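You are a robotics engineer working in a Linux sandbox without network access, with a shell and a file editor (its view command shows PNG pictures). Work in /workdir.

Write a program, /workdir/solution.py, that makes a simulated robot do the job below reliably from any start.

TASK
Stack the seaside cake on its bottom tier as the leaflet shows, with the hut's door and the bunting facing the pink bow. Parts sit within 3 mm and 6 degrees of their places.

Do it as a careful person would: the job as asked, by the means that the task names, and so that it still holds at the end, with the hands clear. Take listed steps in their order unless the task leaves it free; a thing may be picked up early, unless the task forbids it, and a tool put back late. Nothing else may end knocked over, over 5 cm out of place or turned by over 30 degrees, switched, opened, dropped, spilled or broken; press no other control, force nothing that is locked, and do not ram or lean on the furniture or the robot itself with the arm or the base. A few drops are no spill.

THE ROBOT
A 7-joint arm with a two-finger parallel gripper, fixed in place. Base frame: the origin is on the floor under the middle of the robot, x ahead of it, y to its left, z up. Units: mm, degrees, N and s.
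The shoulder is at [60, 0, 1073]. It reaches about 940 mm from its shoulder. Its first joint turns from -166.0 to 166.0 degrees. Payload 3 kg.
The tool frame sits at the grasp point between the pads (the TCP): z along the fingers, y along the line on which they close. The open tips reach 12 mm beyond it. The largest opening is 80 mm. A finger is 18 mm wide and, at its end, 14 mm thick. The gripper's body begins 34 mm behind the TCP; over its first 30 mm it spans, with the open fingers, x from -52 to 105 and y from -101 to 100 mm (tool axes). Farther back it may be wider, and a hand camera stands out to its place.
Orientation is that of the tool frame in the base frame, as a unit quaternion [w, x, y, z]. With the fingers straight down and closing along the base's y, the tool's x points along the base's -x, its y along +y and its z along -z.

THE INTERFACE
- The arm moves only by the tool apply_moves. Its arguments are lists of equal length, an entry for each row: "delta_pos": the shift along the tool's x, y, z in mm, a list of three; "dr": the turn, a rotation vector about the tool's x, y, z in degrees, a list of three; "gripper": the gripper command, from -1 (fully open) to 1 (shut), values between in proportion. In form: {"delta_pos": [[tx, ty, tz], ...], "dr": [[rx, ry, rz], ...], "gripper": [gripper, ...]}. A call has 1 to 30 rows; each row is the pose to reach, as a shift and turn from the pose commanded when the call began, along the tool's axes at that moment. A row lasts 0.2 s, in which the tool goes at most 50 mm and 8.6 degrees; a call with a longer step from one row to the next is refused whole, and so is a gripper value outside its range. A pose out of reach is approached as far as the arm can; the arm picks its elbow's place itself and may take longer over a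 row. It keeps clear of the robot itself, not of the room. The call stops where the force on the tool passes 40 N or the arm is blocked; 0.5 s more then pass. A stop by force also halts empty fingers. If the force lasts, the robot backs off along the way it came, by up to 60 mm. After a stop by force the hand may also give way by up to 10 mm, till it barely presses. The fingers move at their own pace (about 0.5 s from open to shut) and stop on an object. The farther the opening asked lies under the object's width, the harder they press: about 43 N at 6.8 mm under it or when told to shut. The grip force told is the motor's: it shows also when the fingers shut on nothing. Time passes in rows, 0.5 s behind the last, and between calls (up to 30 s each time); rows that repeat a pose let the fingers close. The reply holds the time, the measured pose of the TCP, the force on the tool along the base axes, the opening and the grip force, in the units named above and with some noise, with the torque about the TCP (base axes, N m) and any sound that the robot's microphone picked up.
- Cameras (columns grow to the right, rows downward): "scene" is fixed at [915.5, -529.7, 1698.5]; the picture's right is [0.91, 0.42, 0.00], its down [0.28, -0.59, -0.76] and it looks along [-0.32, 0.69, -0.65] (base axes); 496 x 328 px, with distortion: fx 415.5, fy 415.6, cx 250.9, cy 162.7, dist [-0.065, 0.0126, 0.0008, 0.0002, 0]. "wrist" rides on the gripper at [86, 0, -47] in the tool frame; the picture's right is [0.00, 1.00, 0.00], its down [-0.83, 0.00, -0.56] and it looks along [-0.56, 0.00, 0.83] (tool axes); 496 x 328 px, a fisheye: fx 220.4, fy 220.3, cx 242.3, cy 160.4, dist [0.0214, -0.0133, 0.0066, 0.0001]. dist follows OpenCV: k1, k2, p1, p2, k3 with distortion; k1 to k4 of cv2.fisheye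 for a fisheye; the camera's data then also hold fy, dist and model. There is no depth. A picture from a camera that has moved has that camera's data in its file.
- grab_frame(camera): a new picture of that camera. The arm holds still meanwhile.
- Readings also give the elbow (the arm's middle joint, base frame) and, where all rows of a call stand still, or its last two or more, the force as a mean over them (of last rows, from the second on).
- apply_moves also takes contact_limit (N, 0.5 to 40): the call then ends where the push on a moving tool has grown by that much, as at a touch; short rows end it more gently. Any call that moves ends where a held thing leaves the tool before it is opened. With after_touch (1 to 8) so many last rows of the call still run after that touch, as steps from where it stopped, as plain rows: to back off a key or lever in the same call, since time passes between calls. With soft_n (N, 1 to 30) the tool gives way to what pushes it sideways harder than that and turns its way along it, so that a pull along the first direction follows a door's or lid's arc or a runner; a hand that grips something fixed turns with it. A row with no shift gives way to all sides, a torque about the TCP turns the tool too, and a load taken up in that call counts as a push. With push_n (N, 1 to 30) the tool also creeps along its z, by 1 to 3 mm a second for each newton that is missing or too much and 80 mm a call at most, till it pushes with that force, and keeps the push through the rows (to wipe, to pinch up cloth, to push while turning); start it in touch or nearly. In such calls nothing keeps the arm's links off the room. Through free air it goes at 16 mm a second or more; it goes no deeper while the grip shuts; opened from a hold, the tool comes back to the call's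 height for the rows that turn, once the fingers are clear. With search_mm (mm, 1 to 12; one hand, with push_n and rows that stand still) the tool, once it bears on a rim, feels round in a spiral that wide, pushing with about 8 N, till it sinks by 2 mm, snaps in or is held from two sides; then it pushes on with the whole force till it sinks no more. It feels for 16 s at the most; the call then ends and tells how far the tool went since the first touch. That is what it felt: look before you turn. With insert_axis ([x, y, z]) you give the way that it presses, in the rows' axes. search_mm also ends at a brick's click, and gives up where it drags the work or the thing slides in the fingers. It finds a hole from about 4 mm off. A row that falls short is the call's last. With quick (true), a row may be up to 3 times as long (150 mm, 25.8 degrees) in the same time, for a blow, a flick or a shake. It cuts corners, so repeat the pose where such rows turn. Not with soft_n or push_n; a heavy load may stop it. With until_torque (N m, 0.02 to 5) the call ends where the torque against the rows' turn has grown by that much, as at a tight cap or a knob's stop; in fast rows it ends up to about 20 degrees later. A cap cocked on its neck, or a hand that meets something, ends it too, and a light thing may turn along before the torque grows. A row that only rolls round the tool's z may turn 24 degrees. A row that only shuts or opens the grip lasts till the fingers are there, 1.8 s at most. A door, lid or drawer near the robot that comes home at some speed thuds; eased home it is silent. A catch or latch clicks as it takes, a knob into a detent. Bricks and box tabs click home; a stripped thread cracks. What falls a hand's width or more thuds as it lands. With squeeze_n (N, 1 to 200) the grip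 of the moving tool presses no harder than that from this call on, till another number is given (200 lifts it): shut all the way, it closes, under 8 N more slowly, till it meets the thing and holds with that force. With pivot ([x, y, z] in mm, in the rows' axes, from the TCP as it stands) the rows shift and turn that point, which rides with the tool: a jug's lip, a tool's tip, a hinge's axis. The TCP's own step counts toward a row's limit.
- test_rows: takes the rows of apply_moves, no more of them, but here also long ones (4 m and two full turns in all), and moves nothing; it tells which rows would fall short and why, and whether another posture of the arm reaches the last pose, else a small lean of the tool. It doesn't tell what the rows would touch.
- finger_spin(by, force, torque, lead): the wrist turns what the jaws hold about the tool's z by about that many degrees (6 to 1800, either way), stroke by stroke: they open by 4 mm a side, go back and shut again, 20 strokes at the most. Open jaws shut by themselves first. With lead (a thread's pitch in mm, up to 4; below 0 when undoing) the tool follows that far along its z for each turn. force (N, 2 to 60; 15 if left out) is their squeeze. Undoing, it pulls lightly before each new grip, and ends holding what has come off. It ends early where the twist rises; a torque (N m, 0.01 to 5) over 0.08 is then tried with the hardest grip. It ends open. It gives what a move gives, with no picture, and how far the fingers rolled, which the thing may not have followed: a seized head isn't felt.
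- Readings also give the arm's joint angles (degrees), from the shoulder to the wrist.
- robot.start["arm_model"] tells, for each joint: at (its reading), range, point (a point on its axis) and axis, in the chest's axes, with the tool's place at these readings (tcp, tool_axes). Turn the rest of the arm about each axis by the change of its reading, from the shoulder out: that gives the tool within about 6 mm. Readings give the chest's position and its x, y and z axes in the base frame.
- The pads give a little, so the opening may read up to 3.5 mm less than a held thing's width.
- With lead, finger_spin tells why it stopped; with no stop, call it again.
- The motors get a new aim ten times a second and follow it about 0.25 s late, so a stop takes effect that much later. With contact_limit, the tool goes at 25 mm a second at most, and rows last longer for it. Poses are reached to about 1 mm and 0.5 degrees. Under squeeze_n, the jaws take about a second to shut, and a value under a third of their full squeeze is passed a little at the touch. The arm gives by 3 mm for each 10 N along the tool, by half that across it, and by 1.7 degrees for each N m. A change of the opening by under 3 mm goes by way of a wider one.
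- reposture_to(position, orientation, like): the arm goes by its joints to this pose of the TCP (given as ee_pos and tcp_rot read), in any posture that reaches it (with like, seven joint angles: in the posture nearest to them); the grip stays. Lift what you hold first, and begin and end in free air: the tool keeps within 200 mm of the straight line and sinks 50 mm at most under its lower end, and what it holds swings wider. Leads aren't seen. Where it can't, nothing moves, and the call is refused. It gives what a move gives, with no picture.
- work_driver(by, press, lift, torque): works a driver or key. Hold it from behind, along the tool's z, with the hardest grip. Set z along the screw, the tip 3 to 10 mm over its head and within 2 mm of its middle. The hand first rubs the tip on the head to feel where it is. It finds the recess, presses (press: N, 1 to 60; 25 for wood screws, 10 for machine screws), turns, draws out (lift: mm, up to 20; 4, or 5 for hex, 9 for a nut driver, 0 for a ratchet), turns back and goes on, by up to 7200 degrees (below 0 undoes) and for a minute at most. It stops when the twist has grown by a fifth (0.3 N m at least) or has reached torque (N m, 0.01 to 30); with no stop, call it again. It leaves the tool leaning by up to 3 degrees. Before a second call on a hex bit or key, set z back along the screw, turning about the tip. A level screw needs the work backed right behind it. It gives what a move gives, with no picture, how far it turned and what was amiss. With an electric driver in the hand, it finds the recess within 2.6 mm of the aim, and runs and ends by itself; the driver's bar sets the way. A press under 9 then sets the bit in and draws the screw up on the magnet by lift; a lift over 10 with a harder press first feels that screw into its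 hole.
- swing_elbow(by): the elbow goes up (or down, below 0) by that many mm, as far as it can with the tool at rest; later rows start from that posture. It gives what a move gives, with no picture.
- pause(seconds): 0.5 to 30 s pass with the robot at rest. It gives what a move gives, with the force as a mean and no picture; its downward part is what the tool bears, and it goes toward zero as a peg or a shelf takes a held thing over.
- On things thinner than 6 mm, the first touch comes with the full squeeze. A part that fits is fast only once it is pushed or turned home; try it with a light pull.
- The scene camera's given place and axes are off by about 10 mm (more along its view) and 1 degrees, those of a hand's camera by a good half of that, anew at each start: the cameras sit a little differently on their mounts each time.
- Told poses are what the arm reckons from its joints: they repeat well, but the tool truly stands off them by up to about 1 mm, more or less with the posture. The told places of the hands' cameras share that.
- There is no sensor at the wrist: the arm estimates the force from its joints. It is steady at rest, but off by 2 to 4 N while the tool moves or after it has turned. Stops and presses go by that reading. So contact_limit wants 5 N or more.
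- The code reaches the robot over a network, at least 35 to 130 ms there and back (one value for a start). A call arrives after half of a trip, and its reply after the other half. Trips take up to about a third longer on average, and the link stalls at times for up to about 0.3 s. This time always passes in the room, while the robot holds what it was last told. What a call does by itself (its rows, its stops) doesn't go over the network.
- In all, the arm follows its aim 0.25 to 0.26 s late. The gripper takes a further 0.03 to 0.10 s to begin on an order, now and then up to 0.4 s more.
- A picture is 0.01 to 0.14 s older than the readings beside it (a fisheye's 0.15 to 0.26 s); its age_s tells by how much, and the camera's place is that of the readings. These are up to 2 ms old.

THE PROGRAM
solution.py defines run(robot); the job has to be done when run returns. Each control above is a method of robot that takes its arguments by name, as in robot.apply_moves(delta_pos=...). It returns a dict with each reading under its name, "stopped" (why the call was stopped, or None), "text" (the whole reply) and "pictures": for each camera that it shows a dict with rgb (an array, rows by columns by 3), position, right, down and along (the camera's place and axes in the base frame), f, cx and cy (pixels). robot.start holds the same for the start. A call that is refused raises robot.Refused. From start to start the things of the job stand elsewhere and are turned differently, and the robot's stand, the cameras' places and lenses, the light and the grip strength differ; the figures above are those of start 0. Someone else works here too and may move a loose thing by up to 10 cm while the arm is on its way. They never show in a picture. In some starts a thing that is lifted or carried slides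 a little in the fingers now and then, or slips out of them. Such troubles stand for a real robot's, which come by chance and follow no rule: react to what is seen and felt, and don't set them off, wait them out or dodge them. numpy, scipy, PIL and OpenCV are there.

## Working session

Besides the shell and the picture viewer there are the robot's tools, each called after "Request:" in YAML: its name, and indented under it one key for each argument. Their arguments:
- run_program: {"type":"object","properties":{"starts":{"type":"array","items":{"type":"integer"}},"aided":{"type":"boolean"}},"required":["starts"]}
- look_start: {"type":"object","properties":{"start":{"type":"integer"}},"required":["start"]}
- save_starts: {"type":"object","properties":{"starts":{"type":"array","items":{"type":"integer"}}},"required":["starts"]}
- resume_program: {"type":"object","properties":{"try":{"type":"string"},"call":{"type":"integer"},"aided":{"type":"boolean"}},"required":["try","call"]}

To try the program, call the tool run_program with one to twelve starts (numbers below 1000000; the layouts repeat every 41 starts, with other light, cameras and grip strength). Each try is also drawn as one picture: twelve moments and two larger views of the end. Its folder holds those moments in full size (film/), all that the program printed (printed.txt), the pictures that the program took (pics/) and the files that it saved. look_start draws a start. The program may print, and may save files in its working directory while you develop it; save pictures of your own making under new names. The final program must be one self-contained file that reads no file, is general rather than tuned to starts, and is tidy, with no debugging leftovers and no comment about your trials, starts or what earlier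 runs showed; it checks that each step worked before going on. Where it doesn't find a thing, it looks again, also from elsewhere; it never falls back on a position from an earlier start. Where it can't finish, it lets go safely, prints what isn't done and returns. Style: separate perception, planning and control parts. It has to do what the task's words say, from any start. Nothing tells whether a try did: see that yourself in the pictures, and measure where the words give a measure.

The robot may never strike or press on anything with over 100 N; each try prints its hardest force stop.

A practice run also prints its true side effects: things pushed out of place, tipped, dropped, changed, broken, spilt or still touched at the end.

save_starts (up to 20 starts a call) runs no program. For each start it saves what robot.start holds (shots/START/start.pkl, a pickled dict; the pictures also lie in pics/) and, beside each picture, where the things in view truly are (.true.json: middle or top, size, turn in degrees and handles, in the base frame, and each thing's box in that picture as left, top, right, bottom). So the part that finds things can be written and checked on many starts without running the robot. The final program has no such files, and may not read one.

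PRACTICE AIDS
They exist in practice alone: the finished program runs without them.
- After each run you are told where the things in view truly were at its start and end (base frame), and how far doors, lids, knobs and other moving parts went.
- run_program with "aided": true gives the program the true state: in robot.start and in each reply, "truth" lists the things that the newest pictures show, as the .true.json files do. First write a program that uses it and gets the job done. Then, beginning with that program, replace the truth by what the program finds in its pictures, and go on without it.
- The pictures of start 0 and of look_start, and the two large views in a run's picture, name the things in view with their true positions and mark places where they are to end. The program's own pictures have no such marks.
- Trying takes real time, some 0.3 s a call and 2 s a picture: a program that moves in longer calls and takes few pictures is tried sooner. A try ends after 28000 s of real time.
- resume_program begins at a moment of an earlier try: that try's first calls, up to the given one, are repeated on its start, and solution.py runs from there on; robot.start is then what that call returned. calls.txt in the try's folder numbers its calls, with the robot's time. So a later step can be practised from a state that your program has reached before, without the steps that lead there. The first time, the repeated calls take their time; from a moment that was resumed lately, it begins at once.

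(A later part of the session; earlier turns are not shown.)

```bash
cd /workdir; cat src/f_plan.py
```

```text
# ----------------------------------------------------------------------------
# Planning: postures, clearance, routes and grasps
# ----------------------------------------------------------------------------

class Kinematics:
    """The arm's joints as the robot describes them; works on stacks of postures."""

    def __init__(self, start):
        model = start["arm_model"]
        chest = shift(*start["chest position"])
        chest[:3, :3] = np.array(start["chest axes"]).T
        self.zero = np.array(model["at"])
        self.low, self.high = np.array(model["range"]).T + [[10], [-10]]
        self.low[3:6], self.high[4] = (42, -110, 12), 110  # no stretched elbow, no straight or flipped wrist
        self.points = carry(chest, np.array(model["point"]))
        self.axes = unit(np.array(model["axis"]) @ chest[:3, :3].T)
        tool = shift(*model["tcp"])
        tool[:3, :3] = Rotation.from_matrix(np.array(model["tool_axes"]).T).as_matrix()
        self.tool = chest @ tool
        self.shoulder = self.points[0]

    def forward(self, joints):
        """Tool poses, and a point on each joint's axis and that axis."""
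        count = len(joints)
        rot, pos = np.tile(np.eye(3), (count, 1, 1)), np.zeros((count, 3))
        points, axes = np.empty((count, 7, 3)), np.empty((count, 7, 3))
        angles = np.radians(joints - self.zero)[:, :, None, None]
        for i, (point, axis) in enumerate(zip(self.points, self.axes)):
            points[:, i], axes[:, i] = rot @ point + pos, rot @ axis
            cross = np.cross(np.eye(3), axis)
            rot = rot @ (np.eye(3) + np.sin(angles[:, i]) * cross + (1 - np.cos(angles[:, i])) * cross @ cross)
            pos = points[:, i] - rot @ point
        links = np.tile(np.eye(4), (count, 1, 1))
        links[:, :3, :3], links[:, :3, 3] = rot, pos
        return links @ self.tool, points, axes

    def _first_guess(self, poses):
        joints = np.tile([0.0, 15, 0, 95, 0, 70, 0], (len(poses), 1))
        joints[:, 0] = heading((poses[:, :3, 3] - 200 * poses[:, :3, 2] - self.shoulder).T)
        across = np.einsum("nij,ni->jn", self.forward(joints)[0][:, :3, :3], poses[:, :3, 0])
        joints[:, 6] = heading(across)
        return joints

    def solve(self, poses, seeds=None):
        """Postures with the elbow up (or near the seeds), and how many degrees each has to spare."""
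        joints = self._first_guess(poses) if seeds is None else np.array(seeds, float)
        free, busy = [0, 1, 3, 4, 5, 6], np.arange(len(poses))
        for _ in range(30):
            tools, points, axes = self.forward(joints[busy])
            turns = Rotation.from_matrix(poses[busy, :3, :3] @ np.swapaxes(tools[:, :3, :3], 1, 2)).as_rotvec()
            misses = np.c_[(poses[busy, :3, 3] - tools[:, :3, 3]) / 300, turns]
            slopes = np.concatenate([np.cross(axes, tools[:, None, :3, 3] - points) / 300, axes], -1)[:, free]
            steps = np.linalg.solve(slopes @ np.swapaxes(slopes, 1, 2) + 1e-3 * np.eye(6), slopes @ misses[..., None])
            steps = np.degrees(steps[..., 0])
            joints[np.ix_(busy, free)] += steps / np.maximum(1, np.abs(steps).max(1, keepdims=True) / 20)
            joints[:, 3] = np.maximum(joints[:, 3], self.low[3] - 8)
            busy = busy[np.abs(misses).max(1) > 1e-4]
            if not len(busy):
                break
        if seeds is None:
            middle = (self.low[6] + self.high[6]) / 2
            joints[:, 6] = middle + wrap(joints[:, 6] - middle)
        spare = np.minimum(joints - self.low, self.high - joints).min(1)
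        spare[busy] = -90
        return joints, spare


def shell(step, *clouds):
    """Points some step apart on the convex hull of the clouds, its corners among them."""
    hull = ConvexHull(np.vstack(clouds))
    faces = hull.points[hull.simplices]
    count = int(2 * np.ptp(hull.points, axis=0).max() / step)
    shares = np.array([(i, j, count - i - j) for i in range(count + 1) for j in range(count + 1 - i)]) / count
    points = (shares @ faces).reshape(-1, 3)
    points = points[np.argsort(-np.linalg.norm(points - points.mean(0), axis=1))]
    return points[np.unique(points // step, axis=0, return_index=True)[1]]


# The hand in the tool's frame: body, box on its back, camera, the camera's stalk, handle and wrist.
HAND_POINTS = np.vstack([
    shell(7, box((-21, 21), (-99, 99), (-34,)), box((-23, 23), (-102, 102), (-44,)),
          box((-32, 32), (-104, 104), (-100,))),
    shell(7, box((-52, -28), (-17, 17), (-84, -45))), shell(7, box((72, 108), (-16, 16), (-88, -46))),
    shell(9, box((28,), (-7, 7), (-100, -82)), box((75,), (-7, 7), (-84, -66))),
    shell(12, box((-37, 37), (-90, 0), (-152, -108)), box((-10, 10), (104,), (-128, -100))),
    shell(12, circle(47, (0, 0, -102)), circle(47, (0, 0, -160)), circle(54, (0, 0, -175)), circle(54, (0, 0, -290)))])
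FINGER_POINTS = np.vstack([shell(4, box((-9, 9), (0, 14), (-8, 12))),
                           shell(4, box((-9, 9), (6, 15), (-8,)), box((-11, 11), (12, 27), (-34, -25)))])
# The forearm from the wrist's middle, with z along it and y along the wrist's hinge.
FOREARM_OFFSET = 80.0
FOREARM_POINTS = shell(14, sphere(58, (0, 0, 0)), sphere(54, (0, FOREARM_OFFSET, 0)),
                       sphere(62, (0, 0, -250)), sphere(62, (0, 0, -340)))
MAST, MAST_ROOM = np.array([-135.0, 175.0]), 90.0  # the mast on the robot's own stand, and the berth to give it


def finger_points(opening):
    one = FINGER_POINTS + Y * opening / 2
    return np.vstack([one, one * (1, -1, 1)])


def jaw_room(width):
    """How far the jaws open to come round a part of this width."""
    return min(width + 20, 80)


class Relief:
    """How high the table and the things on it reach, over a grid round the robot."""
    CELL, CELLS = 2.0, 1200

    def __init__(self, table, things):
        self.table, self.heights = table, np.full((self.CELLS, self.CELLS), table, np.float32)
        self._grown = {}
        for thing in things:
            for solid in thing.kind.shape.solids:
                self._add(solid, thing.pose)

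    def _cells(self, points):
        return np.clip(np.rint(points[..., :2] / self.CELL).astype(int) + self.CELLS // 2, 0, self.CELLS - 1)

    def _add(self, solid, pose):
        cells = self._cells(carry(pose, solid.corners))
        window = tuple(map(slice, np.maximum(cells.min(0) - 1, 0), np.minimum(cells.max(0) + 2, self.CELLS)))
        places = (np.moveaxis(np.mgrid[window], 0, -1) - self.CELLS // 2) * self.CELL
        planes = solid.planes @ inverse(pose)
        rise = np.where(np.abs(planes[:, 2]) < 1e-4, 1e-4, planes[:, 2])
        levels = -(places @ planes[:, :2].T + planes[:, 3] - 1.0) / rise
        top, bottom = levels[..., rise > 0].min(-1), levels[..., rise < 0].max(-1)
        self.heights[window] = np.maximum(self.heights[window], np.where(top > bottom, top - 1.0, 0))

    def gaps(self, points, around=0.0):
        """How far the points are above all that stands within a distance of them."""
        if around not in self._grown:
            size = 2 * round(around / self.CELL) + 1
            self._grown[around] = cv2.dilate(self.heights, cv2.getStructuringElement(cv2.MORPH_ELLIPSE, (size, size)))
        cells = self._cells(points)
        return points[..., 2] - self._grown[around][cells[..., 0], cells[..., 1]]


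@dataclass(eq=False)
class Seat:
    """A part's place in the cake, given in the frame of the base that bears it."""
    kind: Kind
    tier: Thing
    base: Thing
    local: np.ndarray
    filled: Thing = None

    @property
    def depth(self):
        return self.kind.peg

    @property
    def pose(self):
        return nearest_turn(self.base.pose, self.tier.pose, self.base.kind.period) @ self.local

    def poses(self):
        return [self.pose @ turn(Z, angle) for angle in np.arange(0, 360, self.kind.period)]

    def holds(self, thing):
        off = difference(self.pose, nearest_turn(thing.pose, self.pose, self.kind.period))
        any_turn = self.kind in (BALL, PILLAR)
        return np.linalg.norm(off[:3]) < 4 and np.linalg.norm(off[3:5]) < 6 and (any_turn or abs(off[5]) < 5)


@dataclass(eq=False)
class Rest:
    """A place where a part can be left for a while, and how deep it sinks in there."""
    kind: Kind
    pose: np.ndarray
    depth: float
    base = None

    def poses(self):
        return [self.pose]


def recipe(scene):
    """The leaflet's places, in the order of its steps."""
    bases = [scene.tier, *scene.all(PLATE), *scene.all(TOP_TIER)]
    return [Seat(kind, scene.tier, base, local) for base in bases for kind, local in base.kind.sockets]


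def crowding(relief, shoulder, point):
    """How hard it is to work at a point: for what stands round it, and for its distance."""
    around = np.vstack([circle(radius, point) for radius in (30, 60, 90, 120)])
    heights = np.minimum(point[2] - relief.gaps(around) - relief.table, 100)
    return heights.mean() + max(0, np.linalg.norm((point - shoulder)[:2]) - 680) / 5


def free_spots(scene, thing, shoulder):
    """Places on the table with room for the thing, the easiest first."""
    relief, ticks = scene.relief(thing), np.arange(-600, 601, 40)
    spots = box(ticks, ticks, (0,)) + scene.tier.pose[:3, 3]
    edge = 100 if thing.kind in (PILLAR, TOP_TIER, PLATE) else 70
    spots = spots[(scene.beyond_table(spots) < -edge) & (relief.gaps(spots, thing.kind.shape.radius + 15) > -3)]
    return np.array(sorted(spots, key=lambda spot: crowding(relief, shoulder, spot))[:60])


def upright_rests(scene, thing, spots):
    """Groups of rests, a group for each place, where the part can stand: on the table or in a pillar's hole."""
    kind, places = thing.kind, []
    if kind in (PLATE, TOP_TIER):
        places = [(shift(*spot), 0) for spot in spots[spread_out(spots[:30], 6)]]
    elif kind in (HUT, BALL):
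        relief = scene.relief(thing)
        holes = [scene.tier.pose @ shift(x, y, TIER_TOP - kind.peg) for x, y in PILLAR_HOLES]
        places = [(hole, kind.peg) for hole in holes if relief.gaps(hole[:3, 3], 20) > -kind.peg - 3]
    return [[Rest(kind, pose @ turn(Z, angle), depth) for angle in ALL_ROUND] for pose, depth in places]


def lying_rests(thing, spots):
    """Rests at which the part lies on the table, on the side that is lowest now."""
    flat = swing(thing.pose[:3, :3] @ nearest_rest(thing.kind, thing.pose), Z) @ shift(*-thing.middle) @ thing.pose
    flat = shift(z=-carry(flat, thing.kind.shape.corners)[:, 2].min()) @ flat
    return [Rest(thing.kind, shift(*spot) @ turn(Z, angle) @ flat, 0) for spot in spots for angle in range(0, 360, 30)]


def holds_from_above(thing, table):
    """The thing's grips that keep the hand above it and off the table, each with its whole cost; cheapest first."""
    kind = thing.kind
    spin = turn(Z, heading(thing.pose[2, :2]) if kind in ROUND and thing.tilt > 3 else 0)
    if kind is BALL:
        spin = spin @ shift(z=BALL_MIDDLE) @ turn(Y, thing.tilt) @ shift(z=-BALL_MIDDLE)
    holds = spin @ np.array([grip.pose for grip in kind.grips])
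    tools, leans = thing.pose @ holds, angle_between(holds[:, :3, 2], -Z)
    askew = np.abs(holds[:, 2, 1]) * (kind is BALL)  # a finger would near the ball's stick
    costs = [grip.cost for grip in kind.grips] + leans / 10 + 20 * np.abs(tools[:, 2, 1]) + 10 * askew
    usable = (tools[:, 2, 2] < -0.3) & (askew < 0.6) & (carry(tools, HAND_POINTS[::9])[..., 2].min(1) > table + 5)
    return [Grip(holds[i], kind.grips[i].width, costs[i]) for i in np.argsort(costs) if usable[i]]


def keeps_off(frames, body, relief, margin):
    """At which of the frames the body's points stay a margin away from everything."""
    free = np.ones(len(frames), bool)
    for stride in (45, 9, 1):
        free[free] = relief.gaps(carry(frames[free], body[::stride]), max(margin, 4)).min(1, initial=np.inf) > margin
    return free


def hand_clear(tools, relief, opening, margin):
    free = keeps_off(tools, finger_points(opening), relief, margin / 2 if margin < 20 else margin)
    free[free] = keeps_off(tools[free], HAND_POINTS, relief, margin)
    return free


def shoves(scene, thing, relief):
    """Shifts along which the thing can slide without meeting anything; none if it is in a hole or up on the cake."""
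    points, found = carry(thing.pose, thing.kind.shape.skin), []
    if relief.gaps(points).min() < -10 or points[:, 2].min() > scene.table + 40:
        return found
    for angle, length in itertools.product(ALL_ROUND, (20, 40, 70, 105)):
        shove = length * turn(Z, angle)[:3, 0]
        passed = np.linspace(points, points + shove, 8)
        if relief.gaps(passed[1:]).min() > min(relief.gaps(points).min(), 0) - 3 \
                and scene.beyond_table(passed[-1]).max() < -40:
            found.append(shove)
    return found


def pushers(thing, shove):
    """Poses from which the shut fingers can give the thing that shove, and how unwelcome each is."""
    points, way = carry(thing.pose, thing.kind.shape.skin) - thing.middle, unit(shove)
    across, floor, starts, costs = np.cross(Z, way), points[:, 2].min(), [], []
    asides = np.array([0, -0.3, 0.3, -0.6, 0.6]) * thing.kind.shape.radius
    for height, aside in itertools.product((4, 14, 30, 68), asides):
        met = points[(np.abs(points @ across - aside) < 10) & (points[:, 2] > floor + height + 3)]
        if len(met) > 3:
            starts.append(thing.middle + ((met @ way).min() - 19) * way + aside * across + (floor + height + 12) * Z)
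            costs.append(height / 10 + abs(aside) / 3)
    attitudes = box(ALL_ROUND, range(-60, 61, 15), (0, -15, 15))
    tools = np.array([tool_pose((0, 0, (abs(lean) + 2 * abs(roll)) / 12), azimuth, lean) @ turn(X, roll)
                      for azimuth, lean, roll in attitudes])
    tools = np.array([shift(*start) @ tools for start in starts]).reshape(-1, 4, 4)
    return tools, np.add.outer(costs, np.abs(attitudes[:, 1:]).sum(1) / 10).ravel()


class Planner:
    APPROACH = 70.0

    def __init__(self, start):
        self.kinematics = Kinematics(start)

    def mast_gaps(self, joints):
        tools, points, _ = self.kinematics.forward(joints)
        body = np.hstack([carry(tools, HAND_POINTS[::40]), np.linspace(points[:, 3], points[:, 4], 8, axis=1)])
        return np.linalg.norm(body[..., :2] - MAST, axis=-1).min(1)

    def way_round_mast(self, joints):
        """Runs of postures that free a forearm from behind the mast: swung away, stretched, brought round."""
        _, (points,), (axes,) = self.kinematics.forward(joints[None])
        elbow, forearm = points[3], points[4] + FOREARM_OFFSET * axes[5]
        if not heading(forearm - elbow) > heading(MAST - elbow[:2]) > 0:
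            return []
        away = joints + (30, 0, 0, -20, 0, 0, 0)
        stations = np.array([joints, away, (*away[:3], 50, *away[4:]), (away[0], -40, 0, 50, 0, 30, away[6]),
                             (45, -20, 0, 125, 0, 70, 45)])
        return [self._between(start, goal) for start, goal in zip(stations, stations[1:])]

    def clear(self, joints, relief, opening, margin, load=None, mast_room=MAST_ROOM):
        """Which postures keep the hand, its load and the forearm a margin away from everything."""
        tools, points, axes = self.kinematics.forward(joints)
        forearms = np.tile(np.eye(4), (len(joints), 1, 1))
        forearms[:, :3] = np.stack([np.cross(axes[:, 5], axes[:, 4]), axes[:, 5], axes[:, 4], points[:, 4]], -1)
        free = hand_clear(tools, relief, opening, margin) & keeps_off(forearms, FOREARM_POINTS, relief, max(margin, 12))
        free &= self.mast_gaps(joints) > mast_room
        return free if load is None else free & keeps_off(tools, load, relief, margin)

    def rate(self, poses, relief, opening, moves=()):
        """A cost for working at each pose; infinite where it can't be done.

        moves: pairs of a motion in the base frame and one in the tool's that must be possible from there too.
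        """
        costs, live = np.full(len(poses), np.inf), np.flatnonzero(hand_clear(poses, relief, opening, 4))
        if not len(live):
            return costs
        joints, spare = self.kinematics.solve(poses[live])
        for before, after in [(np.eye(4), np.eye(4)), *moves]:
            live, joints, spare = live[spare > 0], joints[spare > 0], spare[spare > 0]
            if not len(live):
                return costs
            moved, left = self.kinematics.solve(before @ poses[live] @ after, joints)
            spare = np.where(self.clear(moved, relief, opening, 4), np.minimum(spare, left), -90)
        tight = sum(~self.clear(joints, relief, opening, margin) * 1.5 for margin in (8, 14))
        costs[live] = np.where(spare > 0, tight + np.maximum(0, 20 - spare) / 8, np.inf)
        return costs

    def viewpoint(self, poses, costs, relief):
        """The cheapest of these poses that is in reach and in free air, or None."""
        joints, spare = self.kinematics.solve(poses)
        costs = np.where((spare > 3) & self.clear(joints, relief, 80, 24), costs, np.inf)
        return poses[costs.argmin()] if np.isfinite(costs.min()) else None

    def overview(self, azimuth, reach, height, lean, relief):
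        """A pose near the wished one, which is given by its azimuth, distance and height from the shoulder."""
        changes = box(range(-12, 13, 4), (0, 60, 120), (0, 60, 120))
        poses = [tool_pose(self.kinematics.shoulder + out * turn(Z, aside)[:3, 0] + up * Z, aside, lean)
                 for aside, out, up in changes + (azimuth, reach, height)]
        return self.viewpoint(np.array(poses), np.abs(changes) @ (1 / 4, 1 / 50, 1 / 50), relief)

    def close_view(self, mount, target, wish, relief, screens):
        """A pose from which the camera has a clear sight of the target, near a wished (azimuth, lean, distance)."""
        changes = box(range(-60, 61, 12), range(-24, 25, 12), (0, 40, 90, 160))
        poses = np.array([tool_pose((0, 0, 0), azimuth, lean) for azimuth, lean, _ in changes + wish])
        cameras, distances = poses @ mount, changes[:, 2:] + wish[2]
        eyes = target - distances * cameras[:, :3, 2]
        poses[:, :3, 3] = eyes - cameras[:, :3, 3]
        hidden = np.mean([screens.gaps(np.linspace(target, eyes, 30)[3:], room).min(0) < 0 for room in (4, 16)], 0)
        return self.viewpoint(poses, np.abs(changes) @ (1 / 12, 1 / 12, 1 / 40) + 6 * hidden, relief)

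    def placings(self, holds, seats, relief, width):
        """For each hold (the tool's pose in the part's frame): the least cost of seating it, the seat and the pose."""
        kind = seats[0].kind
        options = [(seat, pose) for seat in seats for pose in seat.poses()]
        tools = shift(z=min(seats[0].depth, 1)) @ np.array([pose for _, pose in options])[None] @ holds[:, None]
        moves = [(np.eye(4), shift(z=-45)), (shift(z=seats[0].depth + 30), np.eye(4))]
        if kind is PLATE and seats[0].base:
            moves += [(seats[0].pose @ turn(Z, angle) @ inverse(seats[0].pose), np.eye(4)) for angle in (-45, 45)]
        costs = self.rate(tools.reshape(-1, 4, 4), relief, width + 10, moves).reshape(len(holds), -1)
        if seats[0].base:
            costs -= [np.linalg.norm(pose[:3, 3] - self.kinematics.shoulder) / 30 for _, pose in options]
            costs += 7 * np.maximum(-holds[:, 2, :1] - 0.3, 0)  # a camera under the hand can't look into the hole
        if kind is ARCH:  # it looks alike from behind, but keeps its front if it can
            costs[:, 1:] += 30
        return [(row.min(), *options[row.argmin()]) for row in costs]

    def still_serves(self, tool, planned, relief, width):
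        """Whether the hand has room to let go at a pose that was corrected after it had been planned."""
        slight = (np.abs(difference(planned, tool)) < (2, 2, 2, 3, 3, 3)).all()
        return slight or np.isfinite(self.rate(tool[None], relief, width + 10, [(np.eye(4), shift(z=-45))])[0])

    def takings(self, grips, poses, relief):
        """The cost of taking a part with each grip (columns) from each of the poses (rows)."""
        costs, widths = np.zeros((len(poses), len(grips))), np.array([grip.width for grip in grips])
        moves = [(np.eye(4), shift(z=-self.APPROACH)), (shift(z=45), np.eye(4))]
        for width in set(widths):
            tools = np.array(poses)[:, None] @ np.array([grip.pose for grip in grips if grip.width == width])
            rated = self.rate(tools.reshape(-1, 4, 4), relief, jaw_room(width), moves)
            costs[:, widths == width] = rated.reshape(len(poses), -1)
        return costs + [grip.cost for grip in grips]

    def grasps(self, thing, relief):
        """The grips with which the thing can be taken, cheapest first."""
        grips = holds_from_above(thing, relief.table)
        costs = self.takings(grips, [thing.pose], relief)[0]
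        return [Grip(grips[i].pose, grips[i].width, costs[i]) for i in np.argsort(costs) if np.isfinite(costs[i])]

    def grasp_for(self, grips, seats, relief):
        """The best of the grips that also serves to seat the part, or None."""
        size = max(2, 600 // sum(len(seat.poses()) for seat in seats))
        for batch in (grips[first:first + size] for first in range(0, len(grips), size)):
            holds, width = np.array([grip.pose for grip in batch]), max(grip.width for grip in batch)
            rated = self.placings(holds, seats, relief, width)
            totals = [grip.cost + cost for grip, (cost, _, _) in zip(batch, rated)]
            if np.isfinite(min(totals)):
                return batch[np.argmin(totals)]
        return None

    def transfer(self, scene, thing, seats):
        """A grip for the thing (or None), and the groups of places to try with it, one after another.

        Where no grip serves for the seats, it serves for a rest from which they are one or two more grips away.
        """
        kind, relief = thing.kind, scene.relief(thing)
        grips, spots = self.grasps(thing, relief), free_spots(scene, thing, self.kinematics.shoulder)
        back = [Rest(kind, thing.pose, max(0, -relief.gaps(carry(thing.pose, kind.shape.corners)).min()))]
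        stands = upright_rests(scene, thing, spots)
        lying = self._handiest(lying_rests(thing, spots), relief) if grips and thing.tilt > 45 else []
        goals = []
        for group in [seats, *stands, *lying] if grips else []:
            grip = self.grasp_for(grips, group, relief)
            if grip or group in stands:
                onward = group is seats or self._leads_to(goals, group[0], relief)
                if grip and onward:
                    return grip, [group, back, *stands, *lying]
                goals += [group] * onward
            goals = goals or [seats]
        return None, []

    def _handiest(self, rests, relief):
        """Those lying rests, each as a group, from which the part can best be taken so as to stand it up."""
        probes = holds_from_above(Thing(rests[0].kind, rests[0].pose), relief.table)[:32:4]
        costs = self.takings(probes, [rest.pose for rest in rests], relief).min(1)
        return [[rests[i]] for i in np.argsort(costs, kind="stable")[:60] if np.isfinite(costs[i])]

    def _leads_to(self, goals, rest, relief):
        grips = self.grasps(Thing(rest.kind, rest.pose), relief)
        return any(self.grasp_for(grips, goal, relief) for goal in goals)

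    def rake(self, scene, thing):
        """The start and end of a stroke of the shut fingers that shoves a thing into the open, or None."""
        others, everything = scene.relief(thing), scene.relief()
        options, probes = shoves(scene, thing, others), holds_from_above(thing, scene.table)[:200:4]
        if not options:
            return None
        rolls = thing.kind in ROUND and thing.tilt > 45
        costs = np.minimum(self.takings(probes, [shift(*shove) @ thing.pose for shove in options], others).min(1), 25)
        costs += [crowding(others, self.kinematics.shoulder, thing.middle + shove) + np.linalg.norm(shove) / 30
                  + 8 * rolls * np.linalg.norm(np.cross(thing.pose[:3, 2], unit(shove))) for shove in options]
        for shove in np.array(options)[np.argsort(costs)]:
            (tools, costs), stroke = pushers(thing, shove), shove + 7 * unit(shove)
            usable = hand_clear(shift(*stroke) @ tools, others, 0, 4)
            tools, costs = tools[usable], costs[usable]
            costs += self.rate(tools, everything, 0, [(shift(z=45), np.eye(4))])
            tools, costs = tools[np.isfinite(costs)], costs[np.isfinite(costs)]
            moves = [(shift(*stroke * share), np.eye(4)) for share in (0.25, 0.5, 0.75, 1)]
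            costs += self.rate(tools, others, 0, [*moves, (shift(*stroke + 45 * Z), np.eye(4))])
            if np.isfinite(costs).any():
                return tools[costs.argmin()], shift(*stroke) @ tools[costs.argmin()]
        return None

    def route(self, start, goal, relief, opening, load=None):
        """Postures from start to goal that rise as far as is needed to pass over things; None if there is no way."""
        def free(postures, margin):
            return self.clear(postures, relief, opening, margin, load, mast_room)

        mast_room = min(MAST_ROOM, self.mast_gaps(np.array([start, goal])).min() - 15)
        pairs = itertools.product(self._exits(start, free), self._exits(goal, free))
        for (_, first), (_, second) in sorted(pairs, key=lambda pair: pair[0][0] + pair[1][0]):
            middle = self._between(first, second)
            if free(middle, 20).all():
                return np.vstack([self._between(start, first), middle[1:], self._between(second, goal)[1:]])
        return None

    def _exits(self, joints, free):
        """Postures in free air above a posture, each with its distance."""
        tool = self.kinematics.forward(joints[None])[0][0]
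        inwards = unit((self.kinematics.shoulder - tool[:3, 3]) * (1, 1, 0))
        rises, pulls = (0, 25, 50, 80, 120, 170, 230, 300), (0, 0.3, 0.8)
        offsets = np.unique([rise * (Z + pull * inwards) for rise in rises for pull in pulls], axis=0)
        raised, spare = self.kinematics.solve(np.array([shift(*offset) @ tool for offset in offsets]),
                                              np.tile(joints, (len(offsets), 1)))
        usable = (spare > min(0, spare[np.argmin(offsets[:, 2])]) - 4) & free(raised, 20)
        return [(np.linalg.norm(offset), posture) for offset, posture in zip(offsets[usable], raised[usable])
                if not offset[:2].any() or free(self._between(joints, posture)[1:], 8).all()]

    def _between(self, start, goal):
        """Postures along a straight way of the joints, some 20 mm or 4 degrees of the tool apart."""
        tools = self.kinematics.forward(np.linspace(start, goal, 9))[0]
        steps = np.array([difference(a, b) for a, b in zip(tools, tools[1:])])
        longest = max(np.linalg.norm(steps[:, :3], axis=1).max() / 22, np.linalg.norm(steps[:, 3:], axis=1).max() / 4)
        return np.linspace(start, goal, int(np.ceil(8 * longest - 0.01)) + 1)
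```

```bash
cd /workdir; cat src/g_arm.py src/h_job.py
```

```text
# ----------------------------------------------------------------------------
# Control: the arm and its gripper
# ----------------------------------------------------------------------------

class Setback(Exception):
    """A step did not work; it may be tried again after a new look."""


class Arm:
    """Sends absolute poses as rows, and keeps track of the pose that the robot was last told."""
    ROWS, WIDEST, SQUEEZE = 30, 80.0, 20.0

    def __init__(self, robot):
        self.robot, self.reading = robot, robot.start
        self.aim, self.asked_opening = self.pose, self.WIDEST

    @property
    def pose(self):
        w, *vector = self.reading["tcp_rot"]
        pose = shift(*self.reading["ee_pos"])
        pose[:3, :3] = Rotation.from_quat([*vector, w]).as_matrix()
        return pose

    @property
    def joints(self):
        return np.array(self.reading["joint angles"], float)

    @property
    def opening(self):
        return self.reading["gripper_width"]

    @property
    def stopped(self):
        return self.reading["stopped"]

    @property
    def empty(self):
        return self.opening < 1

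    def follow(self, poses, **options):
        """Runs through the poses, a row each; tells whether it got to the end."""
        for first in range(0, len(poses), self.ROWS):
            chunk = poses[first:first + self.ROWS]
            rows = np.array([difference(self.aim, pose) for pose in chunk])
            try:
                self.reading = self.robot.apply_moves(
                    delta_pos=rows[:, :3].tolist(), dr=rows[:, 3:].tolist(),
                    gripper=[1 - 2 * self.asked_opening / self.WIDEST] * len(rows), **options)
            except self.robot.Refused as refusal:
                raise Setback(f"a move was refused: {refusal}") from refusal
            cut_short = self.stopped or any("out of reach" in key for key in self.reading)
            self.aim = self.pose if cut_short else chunk[-1]
            if cut_short:
                return False
        return True

    def slide(self, target, step=20.0, settle=0, **options):
        """Moves in a straight line, by so many mm a row, and rests there for some rows."""
        way = difference(self.aim, target)
        count = int(max(np.linalg.norm(way[:3]) / step, np.linalg.norm(way[3:]) / min(8, step))) + 1
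        poses = [self.aim @ nudge(way * k / count) for k in range(1, count + 1)]
        return self.follow(poses + [target] * settle, **options)

    def take_posture(self, target, joints):
        """Goes to the pose in the posture nearest to these joints; tells whether it is there."""
        x, y, z, w = Rotation.from_matrix(target[:3, :3]).as_quat()
        with suppress(self.robot.Refused):
            self.reading = self.robot.reposture_to(position=target[:3, 3].tolist(), orientation=[w, x, y, z],
                                                   like=joints.tolist())
        there = np.abs(difference(self.pose, target)).max() < 4
        self.aim = target if there else self.pose
        return there

    def line_up(self, target, point, tolerance):
        """Hops on the spot until a point that rides with the tool is level with where the target puts it."""
        wanted, slips = carry(target, point[None])[0], []
        for _ in range(7):
            aim = shift(*-np.mean(slips, axis=0)) @ target if slips else target
            if not self.follow([shift(z=3) @ aim, aim, aim]):
                return False
            reached = carry(self.pose, point[None])[0]
            if np.linalg.norm((reached - wanted)[:2]) < tolerance:
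                break
            slips.append((reached - carry(aim, point[None])[0]) * (1, 1, 0))
        return True

    def press(self, depth, force):
        """Goes straight down, by this depth at most, until it meets the force, and eases off; tells if it met it."""
        top = self.aim
        met = not self.slide(shift(z=-depth) @ top, 2, contact_limit=force)
        relaxed = shift(z=self.pose[2, 3] - top[2, 3]) @ top
        if not met:
            self.slide(relaxed, 6)
        self.aim = relaxed
        return met

    def set_jaws(self, opening):
        """Opens or shuts the fingers and waits till they are there, or at rest on something."""
        self.asked_opening = min(opening, self.WIDEST)
        for rows in (2 if opening else 5, 3, 5, 5, 5):
            before = self.opening
            self.follow([self.aim] * rows, squeeze_n=self.SQUEEZE)
            if abs(self.opening - self.asked_opening) < 1.5 or abs(self.opening - before) < 0.7:
                break

    def picture(self):
        return self.robot.grab_frame(camera="wrist")["pictures"]["wrist"]


# ----------------------------------------------------------------------------
# Control: travelling and looking
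# ----------------------------------------------------------------------------

class Pilot:
    """Takes the hand, and what it holds, from place to place, and keeps the scene up to date."""
    STOCK = [TOP_TIER, FOAM, RACK, PILLAR, PILLAR, PILLAR, PILLAR, PLATE, LEAFLET, ARCH, HUT, BALL]
    # Overviews: azimuth from the tier's, distance and height from the shoulder, and lean.
    SWEEPS = [[(-28, 420, 60, 0), (0, 420, 70, 12), (28, 420, 60, -8)],
              [(42, 600, 10, -6), (14, 640, 20, -6), (-14, 640, 20, -6), (-42, 600, 10, -6)],
              [(-45, 480, -90, 0), (-22, 480, -90, 0), (0, 400, -60, -10), (22, 480, -90, 0), (45, 480, -90, 0)]]
    # Looks at the tier that tell how the camera sits: azimuth from the tier's, lean, distance.
    GAUGING = [(95, 0, 200), (45, -24, 230), (0, 18, 220), (-45, -24, 280), (-95, 0, 200)]

    def __init__(self, robot):
        self.arm, self.planner, self.optics = Arm(robot), Planner(robot.start), Optics()
        self.shoulder = self.planner.kinematics.shoulder
        self.first_view = View(robot.start["pictures"]["wrist"], self.arm.pose, self.arm.opening, self.optics)
        self.scene, self.held, self.in_hand = None, None, None

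    def azimuth(self, point):
        return heading(point - self.shoulder)

    def relief(self):
        """What the hand must stay above; until the table has been seen, that is all below the shoulder."""
        if self.scene is None or any(thing.pose is None for thing in self.scene.all(LEAFLET)):
            return Relief(self.shoulder[2] - 60, [])
        return self.scene.relief(self.held)

    def check_hold(self):
        """Keeps a held part's pose up to date, and notices when it has left the fingers."""
        if self.held:
            self.held.pose = self.arm.pose @ self.in_hand
            if self.arm.empty:
                lost, self.held = self.held, None
                lost.pose = None
                raise Setback(f"the {lost.kind.name} slipped out of the fingers")

    def slide(self, target, step, settle=0, **options):
        arrived = self.arm.slide(target, step, settle, **options)
        self.check_hold()
        if not arrived:
            raise Setback(f"the arm was stopped: {self.arm.stopped}")

    def travel(self, target):
        arm, kinematics = self.arm, self.planner.kinematics
        (start,), _ = kinematics.solve(arm.aim[None], arm.joints[None])
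        (goal,), _ = kinematics.solve(target[None])
        load = carry(self.in_hand, self.held.kind.shape.skin) if self.held else None
        way = self.planner.route(start, goal, self.relief(), arm.opening, load)
        if way is None:
            raise Setback("there is no clear way for the arm")
        arm.follow([*kinematics.forward(way)[0][2:-1:2], target])
        self.check_hold()
        arrived = not arm.stopped and arm.take_posture(target, goal)
        self.check_hold()
        if not arrived:
            raise Setback(f"the arm didn't arrive: {arm.stopped}")

    def unhook(self):
        for postures in self.planner.way_round_mast(self.arm.joints):
            poses = self.planner.kinematics.forward(postures)[0]
            if not (self.arm.follow(poses[1:]) and self.arm.take_posture(poses[-1], postures[-1])):
                raise Setback("the arm didn't get round the mast")

    def snap(self):
        self.slide(self.arm.aim, 1)
        return View(self.arm.picture(), self.arm.pose, self.arm.opening, self.optics)

    def visit(self, poses):
        """A view from each of the poses that there is, beginning at the nearer end."""
        poses, views = [pose for pose in poses if pose is not None], []
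        ways = [np.linalg.norm(difference(self.arm.aim, pose) * (1, 1, 1, 5, 5, 5)) for pose in poses]
        for pose in poses if ways[:1] <= ways[-1:] else poses[::-1]:
            self.travel(pose)
            views.append(self.snap())
        return views

    def overviews(self, azimuth, stations):
        relief = self.relief()
        return self.visit([self.planner.overview(azimuth + aside, *rest, relief) for aside, *rest in stations])

    def close_views(self, target, wishes, ignoring=None):
        mount, relief = inverse(self.first_view.tool) @ self.first_view.pose, self.relief()
        sight = relief if ignoring is None else self.scene.relief(ignoring)
        azimuth = self.azimuth(target)
        return self.visit([self.planner.close_view(mount, target, (azimuth + aside, *rest), relief, sight)
                           for aside, *rest in wishes])

    def first_sight_of_tier(self):
        pose, start = tier_from_holes(self.first_view), self.azimuth(self.arm.aim[:3, 3])
        for aside, reach in itertools.product((0, 40, -40, 80, -80), (420, 560)):
            if pose is None:
                pose = next(map(tier_from_holes, self.overviews(start + aside, [(0, reach, 60, 0)])), None)
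        if pose is None:
            raise Setback("the bottom tier is nowhere to be seen")
        return pose

    def gauge(self, views):
        """Learns the camera's seat and colour cast from views of the bare tier; returns the tier's pose."""
        pairs = [(view, pose) for view in views if (pose := tier_from_holes(view)) is not None]
        if len(pairs) < 3:
            raise Setback("the bottom tier wasn't seen well enough")
        views, sightings = zip(*pairs)
        self.optics.cast = colour_cast(views, sightings)
        pose, scatter = calibrate(views, sightings)
        if scatter > 1:
            raise Setback("the views of the bottom tier disagree")
        return tier_front(views, pose)

    def survey(self):
        """Finds the tier, the table and everything on it, and gauges the camera."""
        self.scene = None
        self.unhook()
        views = self.overviews(self.azimuth(self.first_sight_of_tier()[:3, 3]), self.SWEEPS[0])
        tier = self.gauge(views)
        scene = self.scene = Scene(tier, table_outline(views, tier))
        scene.things += [Thing(kind) for kind in self.STOCK]
        self.find_missing(views, needed=[LEAFLET])
        close = self.close_views(tier[:3, 3] + TIER_TOP * Z, self.GAUGING)
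        better = self.gauge(close + views)
        scene.table = better[2, 3]
        for thing in scene.present():
            thing.pose = shift(*(better - tier)[:3, 3]) @ thing.pose
        scene.tier.pose = better
        for thing in scene.present(scene.tier):
            thing.pose = scene.refined(thing, views + close, thing.pose)
            if scene.support(thing, views + close) < 0.65:
                scene.locate(thing, views + close)
        self.find_missing(views + close)

    def find_missing(self, views=(), needed=PARTS):
        """Looks in the views for things whose place isn't known, and from elsewhere for those of the needed kinds."""
        scene, sweeps = self.scene, iter(self.SWEEPS)
        while True:
            for thing in scene.things:
                if thing.pose is None and views:
                    scene.locate(thing, views)
            missing = [thing.kind.name for thing in scene.things if thing.pose is None and thing.kind in needed]
            if not missing:
                return
            stations = next(sweeps, None)
            if stations is None:
                raise Setback(f"the {missing[0]} is nowhere to be seen")
            views = self.overviews(self.azimuth(scene.tier.middle), stations)

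    def watch(self, things, views):
        """Looks anew for those of the things that the views show to have been moved."""
        moved = [thing for thing in things if thing.pose is not None and self.scene.gone_from(thing, views)]
        for thing in moved:
            thing.pose = None
        if moved:
            self.find_missing(views)
            raise Setback(f"the {moved[0].kind.name} isn't where it was")

    def inspect(self, thing, loose):
        """Measures a thing's pose from two sides, with an eye on the other loose things."""
        distance = 150 + thing.kind.shape.radius
        views = self.close_views(thing.middle, [(aside, 0, distance) for aside in (45, -45)], thing)
        self.watch(loose, views)
        if not views or not self.scene.locate(thing, views):
            thing.pose = None
            raise Setback(f"the {thing.kind.name} isn't where it was")


# ----------------------------------------------------------------------------
# Control: the job
# ----------------------------------------------------------------------------

class Builder:
    ROUNDS, PATIENCE = 40, 5
    # Sideways offsets in the tool's axes for one try after another at a close fit.
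    PECKS = [(0, 0), (0, 0), (0.8, 0), (-0.8, 0), (0, 0.7), (0, -0.7), (1.6, 0), (-1.6, 0),
             (0.9, 0.9), (-0.9, -0.9), (0.9, -0.9), (-0.9, 0.9), (2.4, 0), (-2.4, 0)]

    def __init__(self, robot):
        self.pilot = Pilot(robot)
        self.arm, self.planner = self.pilot.arm, self.pilot.planner
        self.seats, self.places = [], []
        self.turns, self.pressed_home = Counter(), set()

    @property
    def scene(self):
        return self.pilot.scene

    def loose(self):
        placed = [seat.filled for seat in self.seats]
        return [thing for thing in self.scene.things if thing.kind not in (TIER, LEAFLET) and thing not in placed]

    def riders(self, base):
        return [seat.filled for seat in self.seats if seat.filled and seat.pose[2, 3] > base.pose[2, 3] + 5]

    def build(self):
        """Works through the leaflet; returns the names of the parts that aren't in their places."""
        setbacks, unsure = Counter(), False
        for _ in range(self.ROUNDS):
            try:
                if not self.seats:
                    self.pilot.survey()
                    self.seats = recipe(self.scene)
                elif unsure or not self.open_seats():
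                    self.review()
                    if not self.open_seats():
                        break
                else:
                    self.fill(self.open_seats())
                unsure = False
            except Setback as setback:
                print(f"Setback: {setback}.")
                setbacks[str(setback)] += 1
                unsure = not unsure
                if setbacks[str(setback)] == self.PATIENCE:
                    break
        self.stand_down()
        return [seat.kind.name for seat in self.seats if not seat.filled] if self.seats else ["whole cake"]

    def open_seats(self):
        """The seats of the leaflet's first step that isn't done."""
        seats = [seat for seat in self.seats if not seat.filled]
        return [seat for seat in seats if seat.kind is seats[0].kind]

    def review(self):
        """Looks the cake over from two sides; what no longer seems to sit in its place counts as loose again."""
        pilot, scene = self.pilot, self.scene
        filled = [seat for seat in self.seats if seat.filled]
        if not pilot.held:
            self.arm.set_jaws(self.arm.WIDEST)
        height = max([TIER_TOP] + [seat.pose[2, 3] - scene.table for seat in filled])
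        views = pilot.close_views(scene.tier.pose[:3, 3] + height * Z, [(aside, 6, 300) for aside in (40, -40)])
        scene.remeasure(scene.tier, self.riders(scene.tier), views)
        if scene.in_doubt(scene.tier, views) and not scene.follow_tier(self.riders(scene.tier), views):
            raise Setback("the bottom tier isn't where it was")
        for seat in filled:
            if not pilot.held and scene.in_doubt(seat.filled, views):
                print(f"The {seat.kind.name} seems to have left its place.")
                seat.filled = None
        pilot.find_missing(views, needed=())

    def stand_down(self):
        """Puts down what is still held and takes the hand well clear."""
        pilot, arm = self.pilot, self.arm
        with suppress(Setback):
            if pilot.held:
                any(map(self.place, self.places[1:]))
        with suppress(Setback):
            if pilot.held:
                arm.press(arm.aim[2, 3] - self.scene.table, 8)
                self.let_go()
            if self.scene:
                pilot.overviews(pilot.azimuth(self.scene.tier.middle), [(-30, 380, 110, 0)])

    def next_part(self, kind):
        """The loose part to take next: one that has strayed, else the nearest; one that gives trouble has to wait."""
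        def order(thing):
            tidy = thing.tilt < 10 and thing.pose[2, 3] < self.scene.table + 10
            return self.turns[thing] // 3, tidy, np.linalg.norm(thing.middle - self.pilot.shoulder)

        thing = min((thing for thing in self.loose() if thing.kind is kind), key=order)
        self.turns[thing] += 1
        return thing

    def fill(self, seats):
        """Brings a part to one of these seats, or to a rest if it has to be gripped anew first."""
        pilot, scene, kind = self.pilot, self.scene, seats[0].kind
        if not pilot.held:
            self.arm.set_jaws(self.arm.WIDEST)
            pilot.find_missing()
            thing = self.next_part(kind)
            pilot.inspect(thing, self.loose())
            for seat in seats:  # whether the plate's hidden pegs are in can't be seen, only felt
                if seat.holds(thing) and (kind is not PLATE or thing in self.pressed_home):
                    seat.filled = thing
                    return
            grip, self.places = self.planner.transfer(scene, thing, seats)
            if grip is None:
                return self.rake(thing)
            self.pick(thing, grip)
        if not self.place(self.places[0]):
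            put_down = any(map(self.place, self.places[1:]))
            raise Setback(f"the {kind.name} {'had to be put back' if put_down else 'cannot be put down as it is held'}")

    def rake(self, thing):
        """Shoves a part that can't be gripped where it is into the open."""
        pilot, arm = self.pilot, self.arm
        stroke = self.planner.rake(self.scene, thing)
        if stroke is None:
            raise Setback(f"there is no way to take hold of the {thing.kind.name}")
        start, end = stroke
        arm.set_jaws(0)
        pilot.travel(shift(z=45) @ start)
        pilot.slide(start, 5, contact_limit=8)
        arm.slide(end, 4, contact_limit=9)
        arm.slide(shift(*6 * unit((start - end)[:3, 3])) @ arm.aim, 4)
        thing.pose = shift(*(arm.aim - start)[:2, 3]) @ thing.pose
        pilot.slide(shift(z=45) @ arm.aim, 8)

    def pick(self, thing, grip):
        pilot, arm, scene = self.pilot, self.arm, self.scene
        pilot.travel(thing.pose @ grip.pose @ shift(z=-Planner.APPROACH))
        arm.set_jaws(jaw_room(grip.width))
        views = [pilot.snap()]
        pilot.watch(self.loose(), views)
        pose = scene.fitted(thing, views, (1, 1, 0.3, 0.3, 0.3, 0.5))
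        if scene.support(thing, views, pose) < 0.45 or np.linalg.norm((pose - thing.pose)[:3, 3]) > 3:
            raise Setback(f"the {thing.kind.name} isn't where it was")
        thing.pose, above = pose, arm.aim
        planned = pose @ grip.pose
        try:
            pilot.slide(planned, 5, 1, contact_limit=8)
            if thing.kind is ARCH and thing.tilt > 45 and arm.press(8, 6):  # so thin that the tips must graze the table
                pilot.slide(shift(z=1) @ arm.aim, 1)
            arm.set_jaws(0)
            if arm.empty or abs(arm.opening - grip.width) > 5:
                raise Setback(f"the fingers didn't close on the {thing.kind.name}")
        except Setback:
            arm.set_jaws(jaw_room(grip.width))
            arm.slide(above, 12)
            raise
        pilot.held = thing
        self.pressed_home.discard(thing)
        pilot.in_hand = nudge(difference(arm.pose, planned) * (1, 0, 1, 0, 1, 0)) @ inverse(grip.pose)
        pilot.slide(shift(z=40) @ arm.aim, 8)

    def sight(self, seat):
        """Measures the held part and its base in one picture."""
        pilot, scene, thing = self.pilot, self.scene, self.pilot.held
        view = pilot.snap()
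        thing.pose = scene.in_fingers(thing, view)
        pilot.in_hand = inverse(view.tool) @ thing.pose
        if seat.base and thing.kind is not PLATE:
            scene.remeasure(seat.base, self.riders(seat.base), [view])
            if max(scene.support(seat.base, [view]), scene.support(scene.tier, [view])) < 0.35:
                raise Setback(f"the {seat.base.kind.name} isn't where it was")

    def feel_for_pegs(self, goal):
        """Turns the plate's goal so that its hidden pegs meet the pillars.

        Half a scallop from the right turn the pegs land on the pillars' rims; farther off they pass them by.
        """
        def lands(angle):
            tool = goal @ turn(Z, angle * PLATE.period) @ inverse(self.pilot.in_hand)
            self.pilot.slide(shift(z=PLATE.peg + 6) @ tool, 6)
            landed = self.arm.press(PLATE.peg + 3, 6)
            self.pilot.slide(shift(z=PLATE.peg + 6) @ tool, 6)
            return landed

        scallops = {(True, True): 0, (True, False): -1, (False, True): 1, (False, False): 2}[lands(-0.5), lands(0.5)]
        if scallops and not lands(1.5 * np.sign(scallops)):
            raise Setback("the plate's pegs weren't felt on the pillars")
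        return goal @ turn(Z, scallops * PLATE.period)

    def place(self, seats):
        """Lowers the held part into one of the seats and lets go; tells whether that could be done."""
        pilot, arm, thing = self.pilot, self.arm, self.pilot.held
        kind = thing.kind
        (cost, seat, goal), = self.planner.placings(inverse(pilot.in_hand)[None], seats, pilot.relief(), arm.opening)
        if not np.isfinite(cost):
            return False
        spin, depth = inverse(seat.pose) @ goal, seat.depth

        def tool_for(height, aside=(0, 0)):
            tool = shift(z=depth + height) @ seat.pose @ spin @ inverse(pilot.in_hand)
            return shift(*(aside[0] * np.cross(tool[:3, 1], -Z) + aside[1] * tool[:3, 1])) @ tool

        def look_from(height, aside=(0, 0)):
            pilot.slide(tool_for(height, aside), 6)
            self.sight(seat)
            if not self.planner.still_serves(tool_for(1 - depth), planned, pilot.relief(), arm.opening):
                pilot.slide(shift(z=20) @ arm.aim, 6)
                raise Setback(f"the {kind.name} has shifted in the fingers")

        planned = tool_for(1 - depth)
        pilot.travel(tool_for(28))
        look_from(28)
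        for attempt, peck in enumerate(self.PECKS):
            look_from(10, (0, 8 * (kind is ARCH)))
            if kind is PLATE and seat.base and attempt == 0:
                spin = inverse(seat.pose) @ self.feel_for_pegs(seat.pose @ spin)
            pilot.slide(tool_for(7, peck), 5)
            arm.line_up(tool_for(3, peck), pilot.in_hand[:3, 3], 0.3 if depth else 2)
            pilot.check_hold()
            arm.press(depth + 8, 12 if depth and kind is not ARCH else 8)
            pilot.check_hold()
            if thing.pose[2, 3] - seat.pose[2, 3] < (2.5 if depth else 5):
                if kind is ARCH and seat.base:
                    self.lean_inwards(seat)
                self.let_go()
                if seat.base:
                    self.pressed_home.add(thing)
                    self.confirm(thing, seat, seat.pose @ spin)
                return True
            pilot.slide(shift(z=seat.pose[2, 3] + depth + 8 - thing.pose[2, 3]) @ arm.aim, 5)
        return False

    def lean_inwards(self, seat):
        """The arch tips to one side in its holes; this picks the side that is towards the cake's middle."""
        aside = (inverse(seat.pose) @ seat.tier.pose)[1, 3]
        lean = turn(X, np.clip(-2 * aside, -ARCH_PLAY / 2, ARCH_PLAY / 2))
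        self.pilot.slide(seat.pose @ lean @ inverse(seat.pose) @ self.arm.aim, 2)

    def let_go(self):
        self.arm.set_jaws(self.arm.opening + 12)
        self.pilot.held = None
        self.pilot.slide(shift(z=3) @ self.arm.aim, 3)
        self.pilot.slide(self.arm.aim @ shift(z=-47), 8)

    def confirm(self, thing, seat, expected):
        """Looks whether the part that was let go sits in its seat."""
        views = [self.pilot.snap()]
        if thing.kind is ARCH:
            expected = self.scene.leant(thing, views, expected)
        tilt = 1 if thing.kind is ARCH else 0.05
        thing.pose = self.scene.fitted(thing, views, (1, 1, 0.05, tilt, 0.05, 2), expected, frame=seat.pose)
        if self.scene.support(thing, views) < 0.45 or not seat.holds(thing):
            raise Setback(f"the {thing.kind.name} doesn't sit in its place")
        seat.filled = thing


def run(robot):
    undone = Builder(robot).build()
    print(f"Not done: {', '.join(undone)}." if undone else "The cake is stacked.")
```

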